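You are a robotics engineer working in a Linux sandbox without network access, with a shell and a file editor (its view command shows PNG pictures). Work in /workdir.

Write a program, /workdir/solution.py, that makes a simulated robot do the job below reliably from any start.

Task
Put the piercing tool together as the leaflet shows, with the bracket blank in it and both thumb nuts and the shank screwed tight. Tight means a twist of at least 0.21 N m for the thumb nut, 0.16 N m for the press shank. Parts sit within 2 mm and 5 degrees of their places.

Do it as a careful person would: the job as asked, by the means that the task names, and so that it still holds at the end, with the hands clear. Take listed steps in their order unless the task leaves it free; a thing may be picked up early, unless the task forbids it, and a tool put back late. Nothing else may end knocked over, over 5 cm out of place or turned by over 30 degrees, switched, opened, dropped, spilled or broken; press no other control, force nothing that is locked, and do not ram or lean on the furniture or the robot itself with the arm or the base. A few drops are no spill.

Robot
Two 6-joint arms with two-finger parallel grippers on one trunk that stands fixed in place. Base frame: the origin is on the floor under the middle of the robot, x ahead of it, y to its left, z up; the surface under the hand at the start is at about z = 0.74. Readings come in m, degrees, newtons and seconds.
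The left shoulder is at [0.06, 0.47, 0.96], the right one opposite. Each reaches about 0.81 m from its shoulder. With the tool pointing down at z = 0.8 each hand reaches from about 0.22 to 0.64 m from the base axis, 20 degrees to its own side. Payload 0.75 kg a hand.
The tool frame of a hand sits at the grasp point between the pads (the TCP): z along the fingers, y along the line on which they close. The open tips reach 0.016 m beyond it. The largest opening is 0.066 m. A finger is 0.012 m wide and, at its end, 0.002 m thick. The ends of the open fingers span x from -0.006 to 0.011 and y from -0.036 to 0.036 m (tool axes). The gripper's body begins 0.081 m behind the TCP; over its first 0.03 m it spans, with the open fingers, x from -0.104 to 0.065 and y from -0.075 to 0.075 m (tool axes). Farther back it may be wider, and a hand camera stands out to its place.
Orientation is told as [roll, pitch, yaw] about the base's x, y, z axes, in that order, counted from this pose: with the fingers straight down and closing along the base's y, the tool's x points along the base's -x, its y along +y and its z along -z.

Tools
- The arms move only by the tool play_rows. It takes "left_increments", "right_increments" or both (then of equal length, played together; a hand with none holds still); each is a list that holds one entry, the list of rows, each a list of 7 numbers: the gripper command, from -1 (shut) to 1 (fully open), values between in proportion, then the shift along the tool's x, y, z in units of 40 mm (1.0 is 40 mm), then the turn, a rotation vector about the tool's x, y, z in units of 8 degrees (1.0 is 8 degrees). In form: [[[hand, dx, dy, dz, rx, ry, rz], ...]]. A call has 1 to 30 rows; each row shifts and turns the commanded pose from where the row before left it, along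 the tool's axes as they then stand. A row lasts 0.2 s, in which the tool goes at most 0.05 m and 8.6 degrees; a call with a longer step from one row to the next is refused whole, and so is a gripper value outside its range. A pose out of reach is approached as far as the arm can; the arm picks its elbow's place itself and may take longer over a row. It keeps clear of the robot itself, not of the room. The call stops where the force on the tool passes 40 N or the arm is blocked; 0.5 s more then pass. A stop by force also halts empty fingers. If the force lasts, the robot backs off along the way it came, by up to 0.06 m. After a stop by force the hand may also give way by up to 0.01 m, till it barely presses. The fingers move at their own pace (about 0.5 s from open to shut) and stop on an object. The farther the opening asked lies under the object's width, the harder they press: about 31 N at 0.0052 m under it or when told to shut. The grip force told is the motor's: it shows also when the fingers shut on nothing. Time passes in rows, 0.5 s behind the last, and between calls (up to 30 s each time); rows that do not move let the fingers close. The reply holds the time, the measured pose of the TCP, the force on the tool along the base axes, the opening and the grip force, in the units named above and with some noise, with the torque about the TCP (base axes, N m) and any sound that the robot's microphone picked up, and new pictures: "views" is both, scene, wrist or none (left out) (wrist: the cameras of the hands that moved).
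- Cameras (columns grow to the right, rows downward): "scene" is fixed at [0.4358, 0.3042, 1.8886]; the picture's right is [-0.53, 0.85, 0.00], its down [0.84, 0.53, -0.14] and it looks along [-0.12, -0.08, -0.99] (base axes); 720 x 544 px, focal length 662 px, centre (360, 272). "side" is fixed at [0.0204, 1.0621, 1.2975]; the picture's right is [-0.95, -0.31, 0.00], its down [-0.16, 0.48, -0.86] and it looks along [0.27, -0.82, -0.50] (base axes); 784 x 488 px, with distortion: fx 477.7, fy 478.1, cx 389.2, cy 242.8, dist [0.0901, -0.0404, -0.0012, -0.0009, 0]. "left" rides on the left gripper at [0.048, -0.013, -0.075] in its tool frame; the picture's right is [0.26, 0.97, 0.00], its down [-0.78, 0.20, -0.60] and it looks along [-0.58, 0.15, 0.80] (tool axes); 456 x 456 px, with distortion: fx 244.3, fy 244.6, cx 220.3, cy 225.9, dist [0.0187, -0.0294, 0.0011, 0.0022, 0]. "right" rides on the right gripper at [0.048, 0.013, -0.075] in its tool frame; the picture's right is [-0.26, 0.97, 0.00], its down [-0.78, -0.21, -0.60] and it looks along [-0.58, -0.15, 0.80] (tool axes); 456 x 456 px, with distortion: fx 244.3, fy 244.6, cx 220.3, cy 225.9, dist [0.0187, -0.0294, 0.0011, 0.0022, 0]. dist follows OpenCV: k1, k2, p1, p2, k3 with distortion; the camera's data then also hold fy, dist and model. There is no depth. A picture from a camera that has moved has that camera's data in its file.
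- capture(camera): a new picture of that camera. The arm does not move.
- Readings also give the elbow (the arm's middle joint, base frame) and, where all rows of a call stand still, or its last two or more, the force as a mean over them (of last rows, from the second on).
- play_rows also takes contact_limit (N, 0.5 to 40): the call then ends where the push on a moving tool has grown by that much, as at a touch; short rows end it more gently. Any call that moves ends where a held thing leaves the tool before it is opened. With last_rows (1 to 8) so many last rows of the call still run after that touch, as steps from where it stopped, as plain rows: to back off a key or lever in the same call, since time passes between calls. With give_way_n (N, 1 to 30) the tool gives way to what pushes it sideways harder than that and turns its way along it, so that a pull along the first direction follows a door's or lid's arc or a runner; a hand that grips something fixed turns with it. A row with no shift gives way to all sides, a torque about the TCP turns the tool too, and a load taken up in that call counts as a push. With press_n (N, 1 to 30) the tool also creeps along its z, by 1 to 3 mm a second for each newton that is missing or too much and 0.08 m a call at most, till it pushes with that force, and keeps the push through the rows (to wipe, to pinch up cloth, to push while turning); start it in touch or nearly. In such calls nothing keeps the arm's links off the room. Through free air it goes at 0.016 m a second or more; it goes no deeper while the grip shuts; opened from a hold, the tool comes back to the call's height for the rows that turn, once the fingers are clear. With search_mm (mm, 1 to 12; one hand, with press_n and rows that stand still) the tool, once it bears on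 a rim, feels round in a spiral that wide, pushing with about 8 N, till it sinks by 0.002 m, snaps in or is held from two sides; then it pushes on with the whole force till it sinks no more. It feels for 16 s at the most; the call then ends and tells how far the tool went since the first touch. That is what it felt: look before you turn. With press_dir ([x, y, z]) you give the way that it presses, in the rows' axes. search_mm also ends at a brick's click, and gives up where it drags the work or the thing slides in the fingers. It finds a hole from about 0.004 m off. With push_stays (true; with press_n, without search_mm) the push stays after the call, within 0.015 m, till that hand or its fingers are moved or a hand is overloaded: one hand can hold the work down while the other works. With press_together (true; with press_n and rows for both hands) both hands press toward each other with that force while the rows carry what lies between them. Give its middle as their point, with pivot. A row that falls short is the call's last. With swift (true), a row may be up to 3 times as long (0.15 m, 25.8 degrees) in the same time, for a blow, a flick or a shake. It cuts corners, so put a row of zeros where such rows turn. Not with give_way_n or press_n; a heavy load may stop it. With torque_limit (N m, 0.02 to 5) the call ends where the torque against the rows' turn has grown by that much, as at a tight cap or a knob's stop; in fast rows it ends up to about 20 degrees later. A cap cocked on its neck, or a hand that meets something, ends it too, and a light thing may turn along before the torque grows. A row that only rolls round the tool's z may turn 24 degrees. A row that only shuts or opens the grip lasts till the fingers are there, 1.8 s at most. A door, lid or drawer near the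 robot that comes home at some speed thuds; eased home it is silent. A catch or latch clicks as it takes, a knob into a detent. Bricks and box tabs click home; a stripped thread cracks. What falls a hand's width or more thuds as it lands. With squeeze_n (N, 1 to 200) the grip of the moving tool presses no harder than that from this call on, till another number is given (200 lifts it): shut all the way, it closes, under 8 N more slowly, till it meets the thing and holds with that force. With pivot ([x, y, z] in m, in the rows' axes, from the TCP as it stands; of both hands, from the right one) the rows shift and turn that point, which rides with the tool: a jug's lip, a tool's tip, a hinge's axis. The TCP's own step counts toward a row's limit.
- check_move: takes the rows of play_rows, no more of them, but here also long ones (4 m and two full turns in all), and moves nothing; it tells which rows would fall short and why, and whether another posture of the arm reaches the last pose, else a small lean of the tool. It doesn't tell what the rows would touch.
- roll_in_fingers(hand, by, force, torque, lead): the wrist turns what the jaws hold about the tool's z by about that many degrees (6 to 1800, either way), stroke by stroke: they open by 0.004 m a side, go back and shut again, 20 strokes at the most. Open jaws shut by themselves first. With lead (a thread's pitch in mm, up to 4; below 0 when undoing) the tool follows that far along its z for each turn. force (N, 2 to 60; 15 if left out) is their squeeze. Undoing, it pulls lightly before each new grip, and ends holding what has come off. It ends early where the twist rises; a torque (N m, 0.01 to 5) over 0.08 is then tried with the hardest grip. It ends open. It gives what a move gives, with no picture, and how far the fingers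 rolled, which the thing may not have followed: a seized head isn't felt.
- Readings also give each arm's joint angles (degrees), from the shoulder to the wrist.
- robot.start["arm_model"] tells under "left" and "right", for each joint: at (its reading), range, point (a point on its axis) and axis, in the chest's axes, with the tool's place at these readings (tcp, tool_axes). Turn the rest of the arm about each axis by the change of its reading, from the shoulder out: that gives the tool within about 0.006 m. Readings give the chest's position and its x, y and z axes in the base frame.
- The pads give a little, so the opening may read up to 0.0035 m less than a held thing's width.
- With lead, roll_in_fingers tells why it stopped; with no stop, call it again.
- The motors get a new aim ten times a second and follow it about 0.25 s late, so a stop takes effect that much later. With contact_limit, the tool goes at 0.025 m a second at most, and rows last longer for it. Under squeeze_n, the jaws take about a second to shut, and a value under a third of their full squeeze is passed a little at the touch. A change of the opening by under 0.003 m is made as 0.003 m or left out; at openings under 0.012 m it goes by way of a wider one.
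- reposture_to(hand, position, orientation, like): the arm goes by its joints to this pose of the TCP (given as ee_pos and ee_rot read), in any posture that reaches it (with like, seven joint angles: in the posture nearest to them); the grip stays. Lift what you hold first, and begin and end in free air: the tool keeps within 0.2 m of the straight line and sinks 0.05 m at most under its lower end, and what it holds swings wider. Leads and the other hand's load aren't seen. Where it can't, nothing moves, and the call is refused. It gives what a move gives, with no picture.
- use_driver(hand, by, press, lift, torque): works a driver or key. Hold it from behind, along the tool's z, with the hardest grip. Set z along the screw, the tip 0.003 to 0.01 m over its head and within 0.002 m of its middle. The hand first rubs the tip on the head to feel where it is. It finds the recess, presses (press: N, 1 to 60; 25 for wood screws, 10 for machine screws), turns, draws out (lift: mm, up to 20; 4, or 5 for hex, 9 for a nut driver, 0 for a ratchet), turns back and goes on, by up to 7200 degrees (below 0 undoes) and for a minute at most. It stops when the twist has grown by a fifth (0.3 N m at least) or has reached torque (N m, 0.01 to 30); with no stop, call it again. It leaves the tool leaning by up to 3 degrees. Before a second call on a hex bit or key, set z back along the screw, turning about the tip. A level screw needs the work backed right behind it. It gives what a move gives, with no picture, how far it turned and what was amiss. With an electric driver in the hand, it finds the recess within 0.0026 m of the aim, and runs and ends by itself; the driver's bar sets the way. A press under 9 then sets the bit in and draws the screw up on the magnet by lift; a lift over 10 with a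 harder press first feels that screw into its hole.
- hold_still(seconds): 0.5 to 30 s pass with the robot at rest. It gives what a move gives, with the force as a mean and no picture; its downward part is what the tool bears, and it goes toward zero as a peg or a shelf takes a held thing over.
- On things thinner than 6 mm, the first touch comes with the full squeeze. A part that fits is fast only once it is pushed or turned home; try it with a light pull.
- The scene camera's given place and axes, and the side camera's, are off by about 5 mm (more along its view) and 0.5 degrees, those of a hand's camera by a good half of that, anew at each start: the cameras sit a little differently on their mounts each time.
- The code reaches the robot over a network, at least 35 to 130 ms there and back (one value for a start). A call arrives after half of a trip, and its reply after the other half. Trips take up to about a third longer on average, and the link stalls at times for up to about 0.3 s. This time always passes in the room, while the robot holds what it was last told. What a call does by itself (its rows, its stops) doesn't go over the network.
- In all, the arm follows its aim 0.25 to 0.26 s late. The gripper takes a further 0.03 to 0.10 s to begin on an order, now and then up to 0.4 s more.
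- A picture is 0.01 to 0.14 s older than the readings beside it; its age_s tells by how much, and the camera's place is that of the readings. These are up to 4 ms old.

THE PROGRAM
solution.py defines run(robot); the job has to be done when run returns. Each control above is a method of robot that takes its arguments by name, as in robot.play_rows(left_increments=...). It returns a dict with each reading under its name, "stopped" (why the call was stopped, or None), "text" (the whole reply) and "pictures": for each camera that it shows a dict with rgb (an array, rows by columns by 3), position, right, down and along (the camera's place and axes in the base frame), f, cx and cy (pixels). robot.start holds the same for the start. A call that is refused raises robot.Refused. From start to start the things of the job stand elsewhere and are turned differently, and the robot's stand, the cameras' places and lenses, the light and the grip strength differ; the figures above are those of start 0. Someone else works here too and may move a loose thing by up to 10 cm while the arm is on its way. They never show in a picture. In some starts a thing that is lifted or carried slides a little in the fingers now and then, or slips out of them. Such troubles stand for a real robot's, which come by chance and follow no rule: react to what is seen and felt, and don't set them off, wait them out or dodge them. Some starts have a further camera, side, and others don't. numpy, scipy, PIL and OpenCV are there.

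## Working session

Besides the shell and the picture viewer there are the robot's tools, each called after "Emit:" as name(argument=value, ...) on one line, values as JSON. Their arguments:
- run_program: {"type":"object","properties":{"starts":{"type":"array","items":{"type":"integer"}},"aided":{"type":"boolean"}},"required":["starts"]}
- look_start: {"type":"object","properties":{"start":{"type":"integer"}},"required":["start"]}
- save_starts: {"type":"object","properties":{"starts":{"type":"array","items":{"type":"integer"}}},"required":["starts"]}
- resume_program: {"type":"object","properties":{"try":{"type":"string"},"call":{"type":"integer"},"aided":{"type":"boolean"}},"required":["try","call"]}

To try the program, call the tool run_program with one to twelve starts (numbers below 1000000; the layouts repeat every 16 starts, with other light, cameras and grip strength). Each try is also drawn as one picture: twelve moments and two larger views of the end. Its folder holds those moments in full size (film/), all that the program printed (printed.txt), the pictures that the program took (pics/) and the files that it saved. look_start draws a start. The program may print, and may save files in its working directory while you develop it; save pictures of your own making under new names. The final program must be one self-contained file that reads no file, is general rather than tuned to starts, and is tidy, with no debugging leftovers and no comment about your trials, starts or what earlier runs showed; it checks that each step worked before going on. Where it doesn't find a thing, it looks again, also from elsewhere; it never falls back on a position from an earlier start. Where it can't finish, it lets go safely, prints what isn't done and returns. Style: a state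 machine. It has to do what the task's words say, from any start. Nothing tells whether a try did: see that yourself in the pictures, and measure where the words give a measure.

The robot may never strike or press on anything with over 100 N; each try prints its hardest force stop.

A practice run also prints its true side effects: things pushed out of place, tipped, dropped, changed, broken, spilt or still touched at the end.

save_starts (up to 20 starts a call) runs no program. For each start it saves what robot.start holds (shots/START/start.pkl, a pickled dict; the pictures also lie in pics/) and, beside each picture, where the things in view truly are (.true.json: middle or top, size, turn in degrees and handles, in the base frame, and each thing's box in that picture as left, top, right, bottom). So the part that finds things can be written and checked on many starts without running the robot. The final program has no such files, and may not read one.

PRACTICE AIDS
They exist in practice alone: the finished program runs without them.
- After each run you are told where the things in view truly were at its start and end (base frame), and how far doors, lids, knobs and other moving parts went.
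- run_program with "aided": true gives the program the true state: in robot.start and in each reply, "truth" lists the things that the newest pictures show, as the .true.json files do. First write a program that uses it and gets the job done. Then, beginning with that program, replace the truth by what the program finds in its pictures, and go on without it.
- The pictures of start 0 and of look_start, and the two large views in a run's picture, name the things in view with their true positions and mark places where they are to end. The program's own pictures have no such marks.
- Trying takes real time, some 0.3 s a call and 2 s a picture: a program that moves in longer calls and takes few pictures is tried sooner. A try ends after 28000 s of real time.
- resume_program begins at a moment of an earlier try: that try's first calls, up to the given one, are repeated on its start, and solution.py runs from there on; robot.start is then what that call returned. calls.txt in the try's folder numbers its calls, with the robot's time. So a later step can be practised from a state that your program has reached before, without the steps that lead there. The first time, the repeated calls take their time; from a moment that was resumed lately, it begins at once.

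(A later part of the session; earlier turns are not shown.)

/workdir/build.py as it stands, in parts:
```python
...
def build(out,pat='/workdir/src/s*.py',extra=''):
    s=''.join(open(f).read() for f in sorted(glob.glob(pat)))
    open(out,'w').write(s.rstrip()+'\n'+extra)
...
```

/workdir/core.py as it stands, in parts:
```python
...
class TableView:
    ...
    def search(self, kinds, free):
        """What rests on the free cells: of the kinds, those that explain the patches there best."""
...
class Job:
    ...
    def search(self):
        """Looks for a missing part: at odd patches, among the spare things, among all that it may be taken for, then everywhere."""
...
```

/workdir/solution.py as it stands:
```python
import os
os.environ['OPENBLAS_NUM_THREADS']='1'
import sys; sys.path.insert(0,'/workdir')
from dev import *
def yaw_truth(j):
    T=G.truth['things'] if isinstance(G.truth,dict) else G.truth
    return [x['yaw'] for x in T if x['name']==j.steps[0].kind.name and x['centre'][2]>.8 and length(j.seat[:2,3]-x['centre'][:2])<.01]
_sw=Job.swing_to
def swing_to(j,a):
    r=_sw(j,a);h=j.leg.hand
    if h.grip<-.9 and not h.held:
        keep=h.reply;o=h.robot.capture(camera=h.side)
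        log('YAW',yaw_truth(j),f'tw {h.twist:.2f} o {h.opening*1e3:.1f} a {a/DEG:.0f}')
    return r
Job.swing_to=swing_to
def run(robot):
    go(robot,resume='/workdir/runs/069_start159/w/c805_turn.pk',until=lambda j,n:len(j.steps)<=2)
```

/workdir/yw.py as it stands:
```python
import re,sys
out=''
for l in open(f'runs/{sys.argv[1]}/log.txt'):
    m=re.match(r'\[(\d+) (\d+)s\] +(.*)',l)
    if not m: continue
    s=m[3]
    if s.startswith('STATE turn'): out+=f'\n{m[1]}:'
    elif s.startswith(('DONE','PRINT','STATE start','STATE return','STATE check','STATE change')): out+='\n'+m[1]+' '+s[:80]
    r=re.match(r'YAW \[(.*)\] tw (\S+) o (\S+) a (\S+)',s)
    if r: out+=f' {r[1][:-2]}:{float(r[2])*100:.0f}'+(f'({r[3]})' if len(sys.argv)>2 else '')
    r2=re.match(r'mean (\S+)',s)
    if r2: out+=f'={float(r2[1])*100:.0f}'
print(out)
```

```bash
cd /workdir; python yw.py 072_start159 o
```

```text
805: 29:-3(27.2) 9:-2(27.2) -11:3(27.2) -31:-1(27.2) -51:4(27.2) -70:19(27.2)=14 -78:30(27.3)=21
829: -80:24(28.4)=18 -81:20(29.0)=11 -81:14(29.3) -81:1(28.8) -81:-3(27.4) -81:17(27.2)=9
850: -85:35(27.7)=22 -86:25(28.7)=12 -86:18(29.3)=12 -86:12(29.1) -86:-1(28.4) -86:3(27.2)
871: -86:38(27.7)=23 -86:28(28.6)=18 -87:12(29.3) -87:11(29.1) -87:-3(28.6) -87:4(27.2)
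891: -87:33(27.4)=23 -87:28(28.6)=25 -87:14(29.1) -87:15(29.3) -87:-2(28.6) -87:-2(27.3)
911: -87:31(27.3)=21 -88:31(28.1)=21 -88:24(28.8)=22 -88:-2(28.3)
928: -88:33(27.2)=24 -88:33(28.1)=24 -89:25(28.7)=22 -89:0(28.4) -89:0(27.2)
947: -89:33(27.2)=22 -89:27(28.3)=21 -89:21(29.0)=15 -89:11(29.3) -89:2(28.8) -89:2(27.9)
964 STATE check thumb nut on the right cpu 3
966 DONE thumb nut on the right tries 1 misses 0 strokes 23 [ 0.2  0.1 -0. ] tilt 0.
```

```bash
cd /workdir; cat > /tmp/sl.py <<'E'
import glob,re,numpy as np
n=0
for f in sorted(glob.glob('runs/05[14]*/log.txt')):
    strokes=[];grip=0;name=''
    for l in open(f):
        m=re.search(r'grip (\w) 0.0 -> (\S+) (\S+)',l)
        if m: grip=float(m[3])
        if 'STATE turn' in l: strokes.append([grip,'nut' in l])
        m=re.search(r'roll (\d+) -> \S+ tw (\S+) o (\S+)',l)
        if m and strokes and float(m[3])<32: strokes[-1].append([int(m[1]),float(m[2]),None,float(m[3])])
        m=re.search(r' mean (\S+)',l)
        if m and strokes and len(strokes[-1])>2: strokes[-1][-1][2]=float(m[1])
    for s in strokes:
        if s[0]>29 and s[1] and len(s)>5 and s[2][2] is None and any(x[2] and x[2]>.2 for x in s[2:]):
            k=next(k for k in range(2,len(s)) if s[k][2] is not None)
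            print(f.split('/')[1],s[0],' '.join(f"+{a}:{b*100:.0f}"+(f"={c*100:.0f}" if c else '')+f"({o})" for a,b,c,o in s[max(k-2,2):]))
E
python /tmp/sl.py | head -24
```

```text
051_start100 29.6 +20:8(27.1) +20:10(27.1) +20:29=22(26.9) +8:36=21(26.9)
051_start101 33.2 +20:8(26.9) +20:10(26.9) +20:38=33(26.9)
051_start106 33.6 +20:6(26.9) +20:8(26.9) +20:29=19(26.9) +8:42=40(26.9)
051_start97 33.0 +20:5(26.9) +20:4(26.9) +20:21=15(26.9) +8:36=28(26.9)
051_start97 32.0 +8:5(28.2) +8:20=14(27.0) +8:44=26(27.0) +120:8(26.2)
054_start120 33.0 +20:5(27.0) +20:7(27.0) +20:22=19(27.0) +8:41=29(27.0)
054_start120 33.0 +20:7(27.0) +20:7(27.0) +20:25=19(27.0) +8:40=28(27.0)
054_start121 33.0 +20:12(27.0) +20:5(27.0) +20:28=22(27.0) +8:29=18(27.0) +8:28=21(27.0) +8:36=27(27.0) +8:48=36(27.0)
054_start122 29.6 +20:7(27.0) +20:6(27.0) +20:26=19(27.0) +8:41=30(27.0)
054_start122 29.9 +20:5(27.0) +20:13(27.0) +20:48=41(27.4)
054_start123 31.1 +20:9(26.8) +20:7(26.8) +20:33=24(27.0) +8:44=29(27.0)
054_start124 32.9 +20:7(27.0) +20:10(27.0) +20:25=16(27.0) +8:46=33(27.0)
054_start124 33.1 +8:15(28.3) +8:18=18(27.0) +8:49=30(27.0) +120:8(26.0)
```

```bash
cd /workdir; python -c "import build;build.build('/workdir/solution.py')"; rm -rf src_bak_073; cp -r src src_bak_073; wc -l solution.py; python -m pyflakes solution.py 2>&1 | head; python -c "import solution"; grep -n "open(\|pickle\|truth\|import " solution.py; head -30 solution.py
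```

```text
2970 solution.py
python3.13: No module named pyflakes
7:import functools
9:import cv2
10:import numpy as np
11:from scipy import linalg, ndimage
12:from scipy.spatial import ConvexHull
13:from scipy.spatial.transform import Rotation
2191:def way_into_the_open(bench, hand, thing):
2555:        way = way_into_the_open(bench, hand, thing)
"""Puts the piercing tool together as the leaflet shows, and screws the thumb nuts and the shank tight.

Things are found by fitting the edges of their shapes to the pictures. The same fits tell where the soft arms truly
are and how a part sits in the fingers. Job, at the end, is the state machine that takes the leaflet's steps in order:
it picks a part, turns it over on the table if need be, guides it onto its seat and checks how it sits.
"""
import functools

import cv2
import numpy as np
from scipy import linalg, ndimage
from scipy.spatial import ConvexHull
from scipy.spatial.transform import Rotation

MM = 0.001
DEG = np.pi / 180
TABLE = 0.74
UP = np.array([0.0, 0.0, 1.0])
TOOL_DOWN = np.diag([-1.0, 1.0, -1.0])


# ------------------------------------------------------------------ poses

def rot_x(a):
    c, s = np.cos(a), np.sin(a)
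    return np.array([[1, 0, 0], [0, c, -s], [0, s, c]])


def rot_y(a):
    c, s = np.cos(a), np.sin(a)
```

Emit:
run_program(starts=[165,166,167,168,169,170,171,172,173,174,175,178])

```text
start 165: the program ran to its end; ended at 1971 s after 1453 calls; force stops 0; side effects: none; picture: runs/073_start165/film.png
truly, at the start (base frame, m): die plate middle [0.393, 0.415, 0.759], turned -179.0 degrees; bracket blank middle [0.449, 0.646, 0.75], turned -106.0 degrees; punch plate middle [0.587, 0.437, 0.745], turned -91.0 degrees; top plate middle [0.579, -0.225, 0.753], turned 102.0 degrees; die bush middle [0.306, 0.199, 0.747], turned 28.0 degrees; brass spacer middle [0.575, 0.232, 0.75], turned -73.0 degrees; die spring middle [0.402, 0.251, 0.759], turned 43.0 degrees; piercing punch middle [0.577, 0.139, 0.745], turned -141.0 degrees; die bush middle [0.457, 0.315, 0.747], turned -17.0 degrees; brass spacer middle [0.495, 0.411, 0.75], turned 127.0 degrees; die spring middle [0.511, 0.345, 0.759], turned -114.0 degrees; piercing punch middle [0.374, 0.032, 0.745], turned 17.0 degrees; thumb nut middle [0.378, -0.128, 0.747], turned 144.0 degrees; thumb nut middle [0.485, -0.255, 0.747], turned -152.0 degrees; press shank middle [0.408, -0.287, 0.753], turned 12.0 degrees; leaflet middle [0.714, 0.155, 0.883], turned -90.0 degrees
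truly, at the end (base frame, m): die plate middle [0.486, 0.154, 0.777], turned -90.0 degrees; bracket blank middle [0.485, 0.155, 0.782], turned -90.0 degrees; punch plate middle [0.485, 0.156, 0.821], turned -90.0 degrees; top plate middle [0.485, 0.155, 0.839], turned -90.0 degrees; die bush middle [0.486, 0.196, 0.765], turned 118.0 degrees; brass spacer middle [0.485, 0.239, 0.768], turned 65.0 degrees; die spring middle [0.485, 0.239, 0.797], turned 43.0 degrees; piercing punch middle [0.485, 0.114, 0.812], turned 96.0 degrees; die bush middle [0.485, 0.113, 0.765], turned -175.0 degrees; brass spacer middle [0.485, 0.07, 0.768], turned -113.0 degrees; die spring middle [0.485, 0.071, 0.797], turned 141.0 degrees; piercing punch middle [0.485, 0.197, 0.812], turned 116.0 degrees; thumb nut middle [0.485, 0.071, 0.848], turned -61.0 degrees; thumb nut middle [0.485, 0.239, 0.848], turned -151.0 degrees; press shank middle [0.485, 0.155, 0.863], turned -107.0 degrees
Trouble: the top plate is not seen in the fingers
The piercing tool is together, with the nuts and the shank tight.

start 166: the program ran to its end; ended at 1867 s after 1310 calls; force stops 0; side effects: none; picture: runs/073_start166/film.png
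truly, at the start (base frame, m): die plate middle [0.286, 0.175, 0.759], turned -45.0 degrees; bracket blank middle [0.483, 0.333, 0.75], turned 89.0 degrees; punch plate middle [0.455, 0.558, 0.745], turned -10.0 degrees; top plate middle [0.48, -0.355, 0.753], turned -175.0 degrees; die bush middle [0.511, -0.025, 0.747], turned 35.0 degrees; brass spacer middle [0.365, -0.055, 0.75], turned -121.0 degrees; die spring middle [0.417, 0.372, 0.759], turned 73.0 degrees; piercing punch middle [0.46, -0.248, 0.745], turned 165.0 degrees; die bush middle [0.245, 0.326, 0.747], turned 29.0 degrees; brass spacer middle [0.392, 0.325, 0.75], turned 115.0 degrees; die spring middle [0.325, 0.422, 0.759], turned 108.0 degrees; piercing punch middle [0.342, 0.07, 0.745], turned -7.0 degrees; thumb nut middle [0.345, -0.134, 0.747], turned -30.0 degrees; thumb nut middle [0.298, -0.047, 0.747], turned 126.0 degrees; press shank middle [0.602, -0.179, 0.753], turned -157.0 degrees; leaflet middle [0.64, 0.077, 0.883], turned -92.0 degrees
truly, at the end (base frame, m): die plate middle [0.435, 0.105, 0.777], turned 90.0 degrees; bracket blank middle [0.436, 0.104, 0.782], turned -90.0 degrees; punch plate middle [0.436, 0.105, 0.821], turned 90.0 degrees; top plate middle [0.436, 0.106, 0.839], turned 90.0 degrees; die bush middle [0.435, 0.146, 0.765], turned 20.0 degrees; brass spacer middle [0.435, 0.189, 0.768], turned -23.0 degrees; die spring middle [0.435, 0.02, 0.797], turned -21.0 degrees; piercing punch middle [0.436, 0.063, 0.812], turned 97.0 degrees; die bush middle [0.435, 0.063, 0.765], turned -82.0 degrees; brass spacer middle [0.436, 0.021, 0.768], turned 23.0 degrees; die spring middle [0.435, 0.189, 0.797], turned -68.0 degrees; piercing punch middle [0.436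, 0.146, 0.812], turned 115.0 degrees; thumb nut middle [0.435, 0.189, 0.848], turned -23.0 degrees; thumb nut middle [0.435, 0.021, 0.848], turned 1.0 degrees; press shank middle [0.436, 0.106, 0.863], turned -177.0 degrees
Trouble: the fingers miss the thumb nut
The piercing tool is together, with the nuts and the shank tight.

start 167: the program ran to its end; ended at 1870 s after 1355 calls; force stops 0; side effects: none; picture: runs/073_start167/film.png
truly, at the start (base frame, m): die plate middle [0.459, 0.454, 0.759], turned 13.0 degrees; bracket blank middle [0.471, 0.625, 0.75], turned -68.0 degrees; punch plate middle [0.686, 0.543, 0.745], turned -115.0 degrees; top plate middle [0.691, -0.19, 0.753], turned 74.0 degrees; die bush middle [0.284, 0.478, 0.747], turned 89.0 degrees; brass spacer middle [0.419, 0.212, 0.75], turned -65.0 degrees; die spring middle [0.579, 0.224, 0.759], turned -134.0 degrees; piercing punch middle [0.32, 0.121, 0.745], turned 70.0 degrees; die bush middle [0.615, 0.374, 0.747], turned 108.0 degrees; brass spacer middle [0.357, 0.281, 0.75], turned -25.0 degrees; die spring middle [0.58, 0.141, 0.759], turned 148.0 degrees; piercing punch middle [0.593, 0.073, 0.745], turned 127.0 degrees; thumb nut middle [0.473, -0.198, 0.747], turned 80.0 degrees; thumb nut middle [0.308, 0.019, 0.747], turned -99.0 degrees; press shank middle [0.383, 0.082, 0.753], turned 74.0 degrees; leaflet middle [0.719, 0.147, 0.883], turned -91.0 degrees
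truly, at the end (base frame, m): die plate middle [0.485, 0.155, 0.777], turned 90.0 degrees; bracket blank middle [0.485, 0.154, 0.782], turned -90.0 degrees; punch plate middle [0.485, 0.155, 0.821], turned 90.0 degrees; top plate middle [0.485, 0.155, 0.839], turned -90.0 degrees; die bush middle [0.485, 0.196, 0.765], turned 174.0 degrees; brass spacer middle [0.486, 0.239, 0.768], turned 145.0 degrees; die spring middle [0.485, 0.07, 0.797], turned -22.0 degrees; piercing punch middle [0.485, 0.196, 0.812], turned 98.0 degrees; die bush middle [0.485, 0.113, 0.765], turned 170.0 degrees; brass spacer middle [0.485, 0.071, 0.768], turned 156.0 degrees; die spring middle [0.485, 0.239, 0.797], turned 157.0 degrees; piercing punch middle [0.485, 0.113, 0.812], turned 70.0 degrees; thumb nut middle [0.485, 0.239, 0.848], turned 10.0 degrees; thumb nut middle [0.485, 0.071, 0.848], turned 153.0 degrees; press shank middle [0.485, 0.155, 0.863], turned -179.0 degrees
Trouble: the die plate has left the fingers
Trouble: stopped in row 5 (left hand): the held thing left the tool; the commanded pose is now the measured one
The piercing tool is together, with the nuts and the shank tight.

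start 168: the program ran to its end; ended at 2064 s after 1446 calls; force stops 0; side effects: none; picture: runs/073_start168/film.png
truly, at the start (base frame, m): die plate middle [0.289, 0.289, 0.759], turned 82.0 degrees; bracket blank middle [0.366, 0.445, 0.75], turned 168.0 degrees; punch plate middle [0.514, 0.378, 0.745], turned -75.0 degrees; top plate middle [0.617, -0.26, 0.753], turned 31.0 degrees; die bush middle [0.527, 0.248, 0.747], turned -102.0 degrees; brass spacer middle [0.259, 0.147, 0.75], turned -173.0 degrees; die spring middle [0.247, 0.454, 0.759], turned -144.0 degrees; piercing punch middle [0.49, 0.056, 0.745], turned 162.0 degrees; die bush middle [0.546, 0.023, 0.747], turned 97.0 degrees; brass spacer middle [0.375, 0.279, 0.75], turned -105.0 degrees; die spring middle [0.624, 0.444, 0.759], turned 118.0 degrees; piercing punch middle [0.293, 0.077, 0.745], turned -57.0 degrees; thumb nut middle [0.545, 0.15, 0.747], turned 170.0 degrees; thumb nut middle [0.416, -0.356, 0.747], turned -58.0 degrees; press shank middle [0.412, -0.255, 0.753], turned -47.0 degrees; leaflet middle [0.665, 0.129, 0.883], turned -92.0 degrees
truly, at the end (base frame, m): die plate middle [0.435, 0.104, 0.777], turned -90.0 degrees; bracket blank middle [0.435, 0.104, 0.782], turned -90.0 degrees; punch plate middle [0.435, 0.105, 0.821], turned 90.0 degrees; top plate middle [0.435, 0.106, 0.839], turned -90.0 degrees; die bush middle [0.436, 0.063, 0.765], turned 96.0 degrees; brass spacer middle [0.435, 0.188, 0.768], turned -144.0 degrees; die spring middle [0.435, 0.189, 0.797], turned 21.0 degrees; piercing punch middle [0.435, 0.146, 0.812], turned 171.0 degrees; die bush middle [0.436, 0.146, 0.765], turned 135.0 degrees; brass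 spacer middle [0.435, 0.021, 0.768], turned 90.0 degrees; die spring middle [0.435, 0.021, 0.797], turned -137.0 degrees; piercing punch middle [0.435, 0.064, 0.812], turned 81.0 degrees; thumb nut middle [0.435, 0.021, 0.848], turned -133.0 degrees; thumb nut middle [0.435, 0.189, 0.848], turned -69.0 degrees; press shank middle [0.435, 0.106, 0.863], turned 10.0 degrees
The piercing tool is together, with the nuts and the shank tight.

start 169: the program ran to its end; ended at 2169 s after 1420 calls; force stops 0; side effects: none; picture: runs/073_start169/film.png
truly, at the start (base frame, m): die plate middle [0.267, -0.016, 0.759], turned -94.0 degrees; bracket blank middle [0.375, 0.532, 0.75], turned -13.0 degrees; punch plate middle [0.457, 0.372, 0.745], turned -163.0 degrees; top plate middle [0.497, -0.042, 0.753], turned -103.0 degrees; die bush middle [0.387, -0.04, 0.747], turned -1.0 degrees; brass spacer middle [0.344, -0.057, 0.75], turned 93.0 degrees; die spring middle [0.424, 0.282, 0.759], turned 134.0 degrees; piercing punch middle [0.587, -0.169, 0.745], turned -74.0 degrees; die bush middle [0.463, 0.458, 0.747], turned -76.0 degrees; brass spacer middle [0.302, 0.23, 0.75], turned 16.0 degrees; die spring middle [0.509, 0.258, 0.759], turned 116.0 degrees; piercing punch middle [0.323, 0.126, 0.745], turned -166.0 degrees; thumb nut middle [0.438, -0.21, 0.747], turned -170.0 degrees; thumb nut middle [0.332, -0.187, 0.747], turned -101.0 degrees; press shank middle [0.685, -0.217, 0.753], turned -66.0 degrees; leaflet middle [0.664, 0.105, 0.883], turned -90.0 degrees
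truly, at the end (base frame, m): die plate middle [0.435, 0.104, 0.777], turned -90.0 degrees; bracket blank middle [0.435, 0.105, 0.782], turned -90.0 degrees; punch plate middle [0.436, 0.104, 0.821], turned -90.0 degrees; top plate middle [0.435, 0.104, 0.839], turned -90.0 degrees; die bush middle [0.436, 0.146, 0.765], turned -76.0 degrees; brass spacer middle [0.435, 0.021, 0.768], turned 95.0 degrees; die spring middle [0.435, 0.188, 0.797], turned -54.0 degrees; piercing punch middle [0.436, 0.146, 0.812], turned 111.0 degrees; die bush middle [0.435, 0.063, 0.765], turned -167.0 degrees; brass spacer middle [0.436, 0.189, 0.768], turned -114.0 degrees; die spring middle [0.435, 0.021, 0.797], turned -125.0 degrees; piercing punch middle [0.435, 0.064, 0.812], turned 81.0 degrees; thumb nut middle [0.435, 0.189, 0.848], turned 131.0 degrees; thumb nut middle [0.435, 0.021, 0.848], turned -38.0 degrees; press shank middle [0.435, 0.104, 0.862], turned 172.0 degrees
Trouble: stopped in row 3 (left hand): the held thing left the tool; the commanded pose is now the measured one
The piercing tool is together, with the nuts and the shank tight.

start 170: the program ran to its end; ended at 495 s after 171 calls; force stops 0; side effects: none; picture: runs/073_start170/film.png
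truly, at the start (base frame, m): die plate middle [0.222, 0.321, 0.759], turned -104.0 degrees; bracket blank middle [0.459, 0.438, 0.75], turned -172.0 degrees; punch plate middle [0.389, 0.271, 0.745], turned -174.0 degrees; top plate middle [0.552, -0.322, 0.753], turned -104.0 degrees; die bush middle [0.418, 0.33, 0.747], turned -6.0 degrees; brass spacer middle [0.224, 0.052, 0.75], turned -176.0 degrees; die spring middle [0.315, 0.532, 0.759], turned -137.0 degrees; piercing punch middle [0.452, -0.183, 0.745], turned 62.0 degrees; die bush middle [0.27, 0.189, 0.747], turned 131.0 degrees; brass spacer middle [0.225, 0.551, 0.75], turned 146.0 degrees; die spring middle [0.291, 0.336, 0.759], turned -67.0 degrees; piercing punch middle [0.294, -0.163, 0.745], turned -13.0 degrees; thumb nut middle [0.263, -0.317, 0.747], turned 144.0 degrees; thumb nut middle [0.23, -0.087, 0.747], turned -137.0 degrees; press shank middle [0.442, -0.35, 0.753], turned 133.0 degrees; leaflet middle [0.586, 0.047, 0.883], turned -89.0 degrees
truly, at the end (base frame, m): die plate middle [0.222, 0.321, 0.759], turned -104.0 degrees; bracket blank middle [0.453, 0.453, 0.75], turned 173.0 degrees; punch plate middle [0.347, 0.353, 0.745], turned -120.0 degrees; top plate middle [0.555, -0.421, 0.753], turned -127.0 degrees; die bush middle [0.353, 0.419, 0.747], turned -5.0 degrees; brass spacer middle [0.224, 0.052, 0.75], turned -176.0 degrees; die spring middle [0.315, 0.532, 0.759], turned -137.0 degrees; piercing punch middle [0.451, -0.184, 0.745], turned 62.0 degrees; die bush middle [0.27, 0.189, 0.747], turned 131.0 degrees; brass spacer middle [0.225, 0.551, 0.75], turned 146.0 degrees; die spring middle [0.291, 0.336, 0.759], turned -67.0 degrees; piercing punch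 middle [0.294, -0.163, 0.745], turned -13.0 degrees; thumb nut middle [0.263, -0.317, 0.747], turned 144.0 degrees; press shank middle [0.442, -0.35, 0.753], turned 133.0 degrees
Trouble: no free way for the left hand
Trouble: no free way for the left hand
Trouble: no free way for the left hand
Trouble: no free way for the left hand
Trouble: no free way for the left hand
Trouble: no free way for the left hand
Trouble: no free way for the left hand
Trouble: no free way for the left hand
Not done: die plate, die bush on the right, die bush on the left, bracket blank, brass spacer on the right, brass spacer on the left, die spring on the right, die spring on the left, punch plate, piercing punch on the right, piercing punch on the left, top plate, thumb nut on the right, thumb nut on the left, press shank

start 171: the program ran to its end; ended at 1774 s after 1335 calls; force stops 0; side effects: none; picture: runs/073_start171/film.png
truly, at the start (base frame, m): die plate middle [0.354, 0.383, 0.759], turned 85.0 degrees; bracket blank middle [0.346, 0.558, 0.75], turned 20.0 degrees; punch plate middle [0.559, 0.385, 0.745], turned 62.0 degrees; top plate middle [0.638, -0.258, 0.753], turned 128.0 degrees; die bush middle [0.435, 0.302, 0.747], turned -76.0 degrees; brass spacer middle [0.609, 0.073, 0.75], turned -166.0 degrees; die spring middle [0.301, 0.1, 0.759], turned 126.0 degrees; piercing punch middle [0.367, 0.099, 0.745], turned 134.0 degrees; die bush middle [0.605, 0.128, 0.747], turned 6.0 degrees; brass spacer middle [0.324, 0.185, 0.75], turned -12.0 degrees; die spring middle [0.427, 0.432, 0.759], turned 114.0 degrees; piercing punch middle [0.409, 0.023, 0.745], turned -156.0 degrees; thumb nut middle [0.379, 0.278, 0.747], turned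 33.0 degrees; thumb nut middle [0.403, -0.041, 0.747], turned -172.0 degrees; press shank middle [0.346, -0.043, 0.753], turned 104.0 degrees; leaflet middle [0.714, 0.155, 0.883], turned -90.0 degrees
truly, at the end (base frame, m): die plate middle [0.486, 0.155, 0.777], turned -90.0 degrees; bracket blank middle [0.485, 0.155, 0.782], turned -90.0 degrees; punch plate middle [0.485, 0.155, 0.821], turned 90.0 degrees; top plate middle [0.485, 0.156, 0.839], turned -90.0 degrees; die bush middle [0.485, 0.114, 0.765], turned 116.0 degrees; brass spacer middle [0.486, 0.239, 0.768], turned 112.0 degrees; die spring middle [0.486, 0.239, 0.797], turned 126.0 degrees; piercing punch middle [0.485, 0.196, 0.812], turned 104.0 degrees; die bush middle [0.486, 0.196, 0.765], turned 113.0 degrees; brass spacer middle [0.486, 0.071, 0.768], turned 113.0 degrees; die spring middle [0.485, 0.071, 0.797], turned -145.0 degrees; piercing punch middle [0.485, 0.113, 0.812], turned 96.0 degrees; thumb nut middle [0.485, 0.071, 0.848], turned 81.0 degrees; thumb nut middle [0.485, 0.239, 0.848], turned 28.0 degrees; press shank middle [0.485, 0.156, 0.863], turned 153.0 degrees
The piercing tool is together, with the nuts and the shank tight.

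start 172: the program ran to its end; ended at 2605 s after 1645 calls; force stops 2, the hardest at 40 N; side effects: none; picture: runs/073_start172/film.png
truly, at the start (base frame, m): die plate middle [0.249, 0.217, 0.759], turned -47.0 degrees; bracket blank middle [0.247, 0.405, 0.75], turned 86.0 degrees; punch plate middle [0.546, 0.506, 0.745], turned 91.0 degrees; top plate middle [0.566, -0.219, 0.753], turned 40.0 degrees; die bush middle [0.311, 0.389, 0.747], turned -44.0 degrees; brass spacer middle [0.444, 0.56, 0.75], turned 101.0 degrees; die spring middle [0.459, 0.427, 0.759], turned 16.0 degrees; piercing punch middle [0.276, -0.125, 0.745], turned -115.0 degrees; die bush middle [0.214, 0.601, 0.747], turned 149.0 degrees; brass spacer middle [0.394, 0.406, 0.75], turned -11.0 degrees; die spring middle [0.362, 0.333, 0.759], turned 165.0 degrees; piercing punch middle [0.416, -0.055, 0.745], turned 159.0 degrees; thumb nut middle [0.425, -0.237, 0.747], turned 107.0 degrees; thumb nut middle [0.317, -0.052, 0.747], turned 27.0 degrees; press shank middle [0.306, -0.183, 0.753], turned 77.0 degrees; leaflet middle [0.586, 0.119, 0.883], turned -80.0 degrees
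truly, at the end (base frame, m): die plate middle [0.386, 0.154, 0.777], turned -90.0 degrees; bracket blank middle [0.386, 0.155, 0.782], turned -90.0 degrees; punch plate middle [0.385, 0.154, 0.821], turned -90.0 degrees; top plate middle [0.385, 0.155, 0.839], turned -90.0 degrees; die bush middle [0.386, 0.114, 0.765], turned -118.0 degrees; brass spacer middle [0.385, 0.07, 0.768], turned -78.0 degrees; die spring middle [0.385, 0.071, 0.797], turned 91.0 degrees; brass spacer middle [0.385, 0.238, 0.768], turned 5.0 degrees; die spring middle [0.385, 0.239, 0.797], turned -155.0 degrees; thumb nut middle [0.385, 0.239, 0.848], turned 117.0 degrees; thumb nut middle [0.385, 0.071, 0.848], turned -34.0 degrees; press shank middle [0.385, 0.155, 0.863], turned -28.0 degrees
Trouble: stopped in row 8 (left hand): the held thing left the tool; the commanded pose is now the measured one
Trouble: stopped in row 29 (left hand): the held thing left the tool; the commanded pose is now the measured one
Trouble: stopped in row 15 (right hand): the force on the tool passed its limit at 40 N (the readings are from after the stop); the commanded pose is now the measured one
Trouble: stopped in row 7 (right hand): the force on the tool passed its limit at 40 N (the readings are from after the stop); the commanded pose is now the measured one
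Trouble: stopped in row 6 (left hand): the held thing left the tool; the commanded pose is now the measured one
Trouble: stopped in row 5 (right hand): the held thing left the tool; the commanded pose is now the measured one
Trouble: stopped in row 4 (left hand): the held thing left the tool; the commanded pose is now the measured one
The piercing tool is together, with the nuts and the shank tight.

start 173: the program ran to its end; ended at 1989 s after 1433 calls; force stops 0; side effects: none; picture: runs/073_start173/film.png
truly, at the start (base frame, m): die plate middle [0.262, 0.121, 0.759], turned 100.0 degrees; bracket blank middle [0.252, 0.488, 0.75], turned -98.0 degrees; punch plate middle [0.491, 0.32, 0.745], turned -89.0 degrees; top plate middle [0.496, -0.344, 0.753], turned 91.0 degrees; die bush middle [0.298, 0.322, 0.747], turned 89.0 degrees; brass spacer middle [0.394, 0.304, 0.75], turned -100.0 degrees; die spring middle [0.431, 0.243, 0.759], turned 9.0 degrees; piercing punch middle [0.479, -0.143, 0.745], turned -169.0 degrees; die bush middle [0.22, 0.252, 0.747], turned -112.0 degrees; brass spacer middle [0.468, 0.061, 0.75], turned -70.0 degrees; die spring middle [0.341, 0.215, 0.759], turned -8.0 degrees; piercing punch middle [0.326, -0.316, 0.745], turned 23.0 degrees; thumb nut middle [0.29, -0.106, 0.747], turned -50.0 degrees; thumb nut middle [0.323, -0.253, 0.747], turned -176.0 degrees; press shank middle [0.482, -0.048, 0.753], turned 124.0 degrees; leaflet middle [0.616, 0.052, 0.883], turned -89.0 degrees
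truly, at the end (base frame, m): die plate middle [0.385, 0.054, 0.777], turned -90.0 degrees; bracket blank middle [0.385, 0.054, 0.782], turned -89.0 degrees; punch plate middle [0.385, 0.054, 0.821], turned -90.0 degrees; top plate middle [0.386, 0.056, 0.839], turned 90.0 degrees; die bush middle [0.385, 0.013, 0.765], turned 27.0 degrees; brass spacer middle [0.385, -0.03, 0.768], turned 6.0 degrees; die spring middle [0.385, -0.03, 0.797], turned -37.0 degrees; piercing punch middle [0.386, 0.096, 0.812], turned 129.0 degrees; die bush middle [0.385, 0.096, 0.765], turned 8.0 degrees; brass spacer middle [0.385, 0.139, 0.768], turned 67.0 degrees; die spring middle [0.385, 0.138, 0.797], turned -156.0 degrees; piercing punch middle [0.385, 0.013, 0.812], turned 91.0 degrees; thumb nut middle [0.385, -0.029, 0.848], turned -27.0 degrees; thumb nut middle [0.385, 0.139, 0.848], turned 129.0 degrees; press shank middle [0.386, 0.056, 0.863], turned -55.0 degrees
Trouble: stopped in row 4 (right hand): the held thing left the tool; the commanded pose is now the measured one
Trouble: stopped in row 4 (left hand): the held thing left the tool; the commanded pose is now the measured one
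Trouble: stopped in row 6 (left hand): the held thing left the tool; the commanded pose is now the measured one
The piercing tool is together, with the nuts and the shank tight.

start 174: the program ran to its end; ended at 1938 s after 1335 calls; force stops 0; side effects: none; picture: runs/073_start174/film.png
truly, at the start (base frame, m): die plate middle [0.29, 0.267, 0.759], turned -67.0 degrees; bracket blank middle [0.302, 0.414, 0.75], turned -30.0 degrees; punch plate middle [0.541, 0.346, 0.745], turned 78.0 degrees; top plate middle [0.62, -0.348, 0.753], turned 70.0 degrees; die bush middle [0.51, -0.026, 0.747], turned -164.0 degrees; brass spacer middle [0.518, 0.092, 0.75], turned -130.0 degrees; die spring middle [0.408, 0.166, 0.759], turned -165.0 degrees; piercing punch middle [0.474, -0.357, 0.745], turned -103.0 degrees; die bush middle [0.265, -0.011, 0.747], turned 38.0 degrees; brass spacer middle [0.45, 0.348, 0.75], turned -51.0 degrees; die spring middle [0.624, 0.269, 0.759], turned -129.0 degrees; piercing punch middle [0.338, -0.011, 0.745], turned 150.0 degrees; thumb nut middle [0.519, -0.138, 0.747], turned 17.0 degrees; thumb nut middle [0.321, -0.201, 0.747], turned -164.0 degrees; press shank middle [0.255, -0.132, 0.753], turned -140.0 degrees; leaflet middle [0.666, -0.015, 0.883], turned -92.0 degrees
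truly, at the end (base frame, m): die plate middle [0.436, 0.005, 0.777], turned 90.0 degrees; bracket blank middle [0.435, 0.005, 0.782], turned -90.0 degrees; punch plate middle [0.436, 0.005, 0.821], turned -90.0 degrees; top plate middle [0.435, 0.006, 0.839], turned 90.0 degrees; die bush middle [0.436, 0.046, 0.765], turned 89.0 degrees; brass spacer middle [0.435, -0.079, 0.768], turned -53.0 degrees; die spring middle [0.435, 0.088, 0.797], turned -46.0 degrees; piercing punch middle [0.436, -0.037, 0.812], turned 82.0 degrees; die bush middle [0.436, -0.037, 0.765], turned -51.0 degrees; brass spacer middle [0.435, 0.089, 0.768], turned 128.0 degrees; die spring middle [0.436, -0.079, 0.797], turned -67.0 degrees; piercing punch middle [0.435, 0.046, 0.812], turned 81.0 degrees; thumb nut middle [0.435, -0.079, 0.848], turned -62.0 degrees; thumb nut middle [0.435, 0.089, 0.848], turned 149.0 degrees; press shank middle [0.435, 0.006, 0.863], turned 17.0 degrees
The piercing tool is together, with the nuts and the shank tight.

start 175: the program ran to its end; ended at 1891 s after 1316 calls; force stops 0; side effects: none; picture: runs/073_start175/film.png
truly, at the start (base frame, m): die plate middle [0.445, 0.282, 0.759], turned -14.0 degrees; bracket blank middle [0.314, 0.532, 0.75], turned -51.0 degrees; punch plate middle [0.529, 0.516, 0.745], turned -120.0 degrees; top plate middle [0.501, -0.291, 0.753], turned -124.0 degrees; die bush middle [0.353, 0.111, 0.747], turned 179.0 degrees; brass spacer middle [0.341, 0.317, 0.75], turned -116.0 degrees; die spring middle [0.575, 0.33, 0.759], turned 171.0 degrees; piercing punch middle [0.25, -0.028, 0.745], turned -68.0 degrees; die bush middle [0.364, 0.425, 0.747], turned 49.0 degrees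; brass spacer middle [0.341, 0.197, 0.75], turned 128.0 degrees; die spring middle [0.248, 0.11, 0.759], turned 63.0 degrees; piercing punch middle [0.374, -0.226, 0.745], turned 165.0 degrees; thumb nut middle [0.696, -0.215, 0.747], turned 99.0 degrees; thumb nut middle [0.262, -0.242, 0.747], turned -81.0 degrees; press shank middle [0.345, -0.349, 0.753], turned -155.0 degrees; leaflet middle [0.613, 0.046, 0.883], turned -90.0 degrees
truly, at the end (base frame, m): die plate middle [0.435, 0.105, 0.777], turned 90.0 degrees; bracket blank middle [0.435, 0.105, 0.782], turned -90.0 degrees; punch plate middle [0.436, 0.104, 0.821], turned 90.0 degrees; top plate middle [0.435, 0.105, 0.839], turned -90.0 degrees; die bush middle [0.435, 0.064, 0.765], turned 83.0 degrees; brass spacer middle [0.435, 0.188, 0.768], turned 93.0 degrees; die spring middle [0.435, 0.02, 0.797], turned -84.0 degrees; piercing punch middle [0.435, 0.146, 0.812], turned 100.0 degrees; die bush middle [0.435, 0.146, 0.765], turned 153.0 degrees; brass spacer middle [0.435, 0.021, 0.768], turned -82.0 degrees; die spring middle [0.435, 0.189, 0.797], turned -115.0 degrees; piercing punch middle [0.436, 0.063, 0.812], turned 96.0 degrees; thumb nut middle [0.435, 0.189, 0.848], turned 78.0 degrees; thumb nut middle [0.435, 0.021, 0.848], turned -91.0 degrees; press shank middle [0.435, 0.105, 0.863], turned 155.0 degrees
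The piercing tool is together, with the nuts and the shank tight.

start 178: the program ran to its end; ended at 2622 s after 1700 calls; force stops 0; side effects: none; picture: runs/073_start178/film.png
truly, at the start (base frame, m): die plate middle [0.396, 0.257, 0.759], turned -103.0 degrees; bracket blank middle [0.517, 0.356, 0.75], turned -88.0 degrees; punch plate middle [0.704, 0.329, 0.745], turned 135.0 degrees; top plate middle [0.598, -0.355, 0.753], turned -25.0 degrees; die bush middle [0.616, -0.102, 0.747], turned 147.0 degrees; brass spacer middle [0.362, 0.002, 0.75], turned 46.0 degrees; die spring middle [0.525, 0.209, 0.759], turned -124.0 degrees; piercing punch middle [0.412, 0.052, 0.745], turned 74.0 degrees; die bush middle [0.352, 0.078, 0.747], turned -61.0 degrees; brass spacer middle [0.633, 0.214, 0.75], turned 27.0 degrees; die spring middle [0.618, 0.116, 0.759], turned -122.0 degrees; piercing punch middle [0.392, -0.176, 0.745], turned 103.0 degrees; thumb nut middle [0.444, -0.29, 0.747], turned -12.0 degrees; thumb nut middle [0.45, 0.121, 0.747], turned -177.0 degrees; press shank middle [0.396, -0.093, 0.753], turned 56.0 degrees
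truly, at the end (base frame, m): die plate middle [0.535, 0.004, 0.777], turned 90.0 degrees; bracket blank middle [0.536, 0.005, 0.782], turned -91.0 degrees; punch plate middle [0.536, 0.005, 0.821], turned 90.0 degrees; top plate middle [0.535, 0.006, 0.839], turned 90.0 degrees; die bush middle [0.536, 0.045, 0.765], turned -21.0 degrees; brass spacer middle [0.535, -0.079, 0.768], turned -28.0 degrees; die spring middle [0.535, -0.078, 0.797], turned -140.0 degrees; piercing punch middle [0.535, 0.046, 0.812], turned 81.0 degrees; die bush middle [0.536, -0.037, 0.765], turned -62.0 degrees; brass spacer middle [0.535, 0.089, 0.768], turned 86.0 degrees; die spring middle [0.536, 0.089, 0.797], turned -65.0 degrees; piercing punch middle [0.536, -0.036, 0.812], turned 99.0 degrees; thumb nut middle [0.535, -0.079, 0.848], turned -33.0 degrees; thumb nut middle [0.535, 0.089, 0.848], turned 166.0 degrees; press shank middle [0.535, 0.006, 0.862], turned -141.0 degrees
The piercing tool is together, with the nuts and the shank tight.
```

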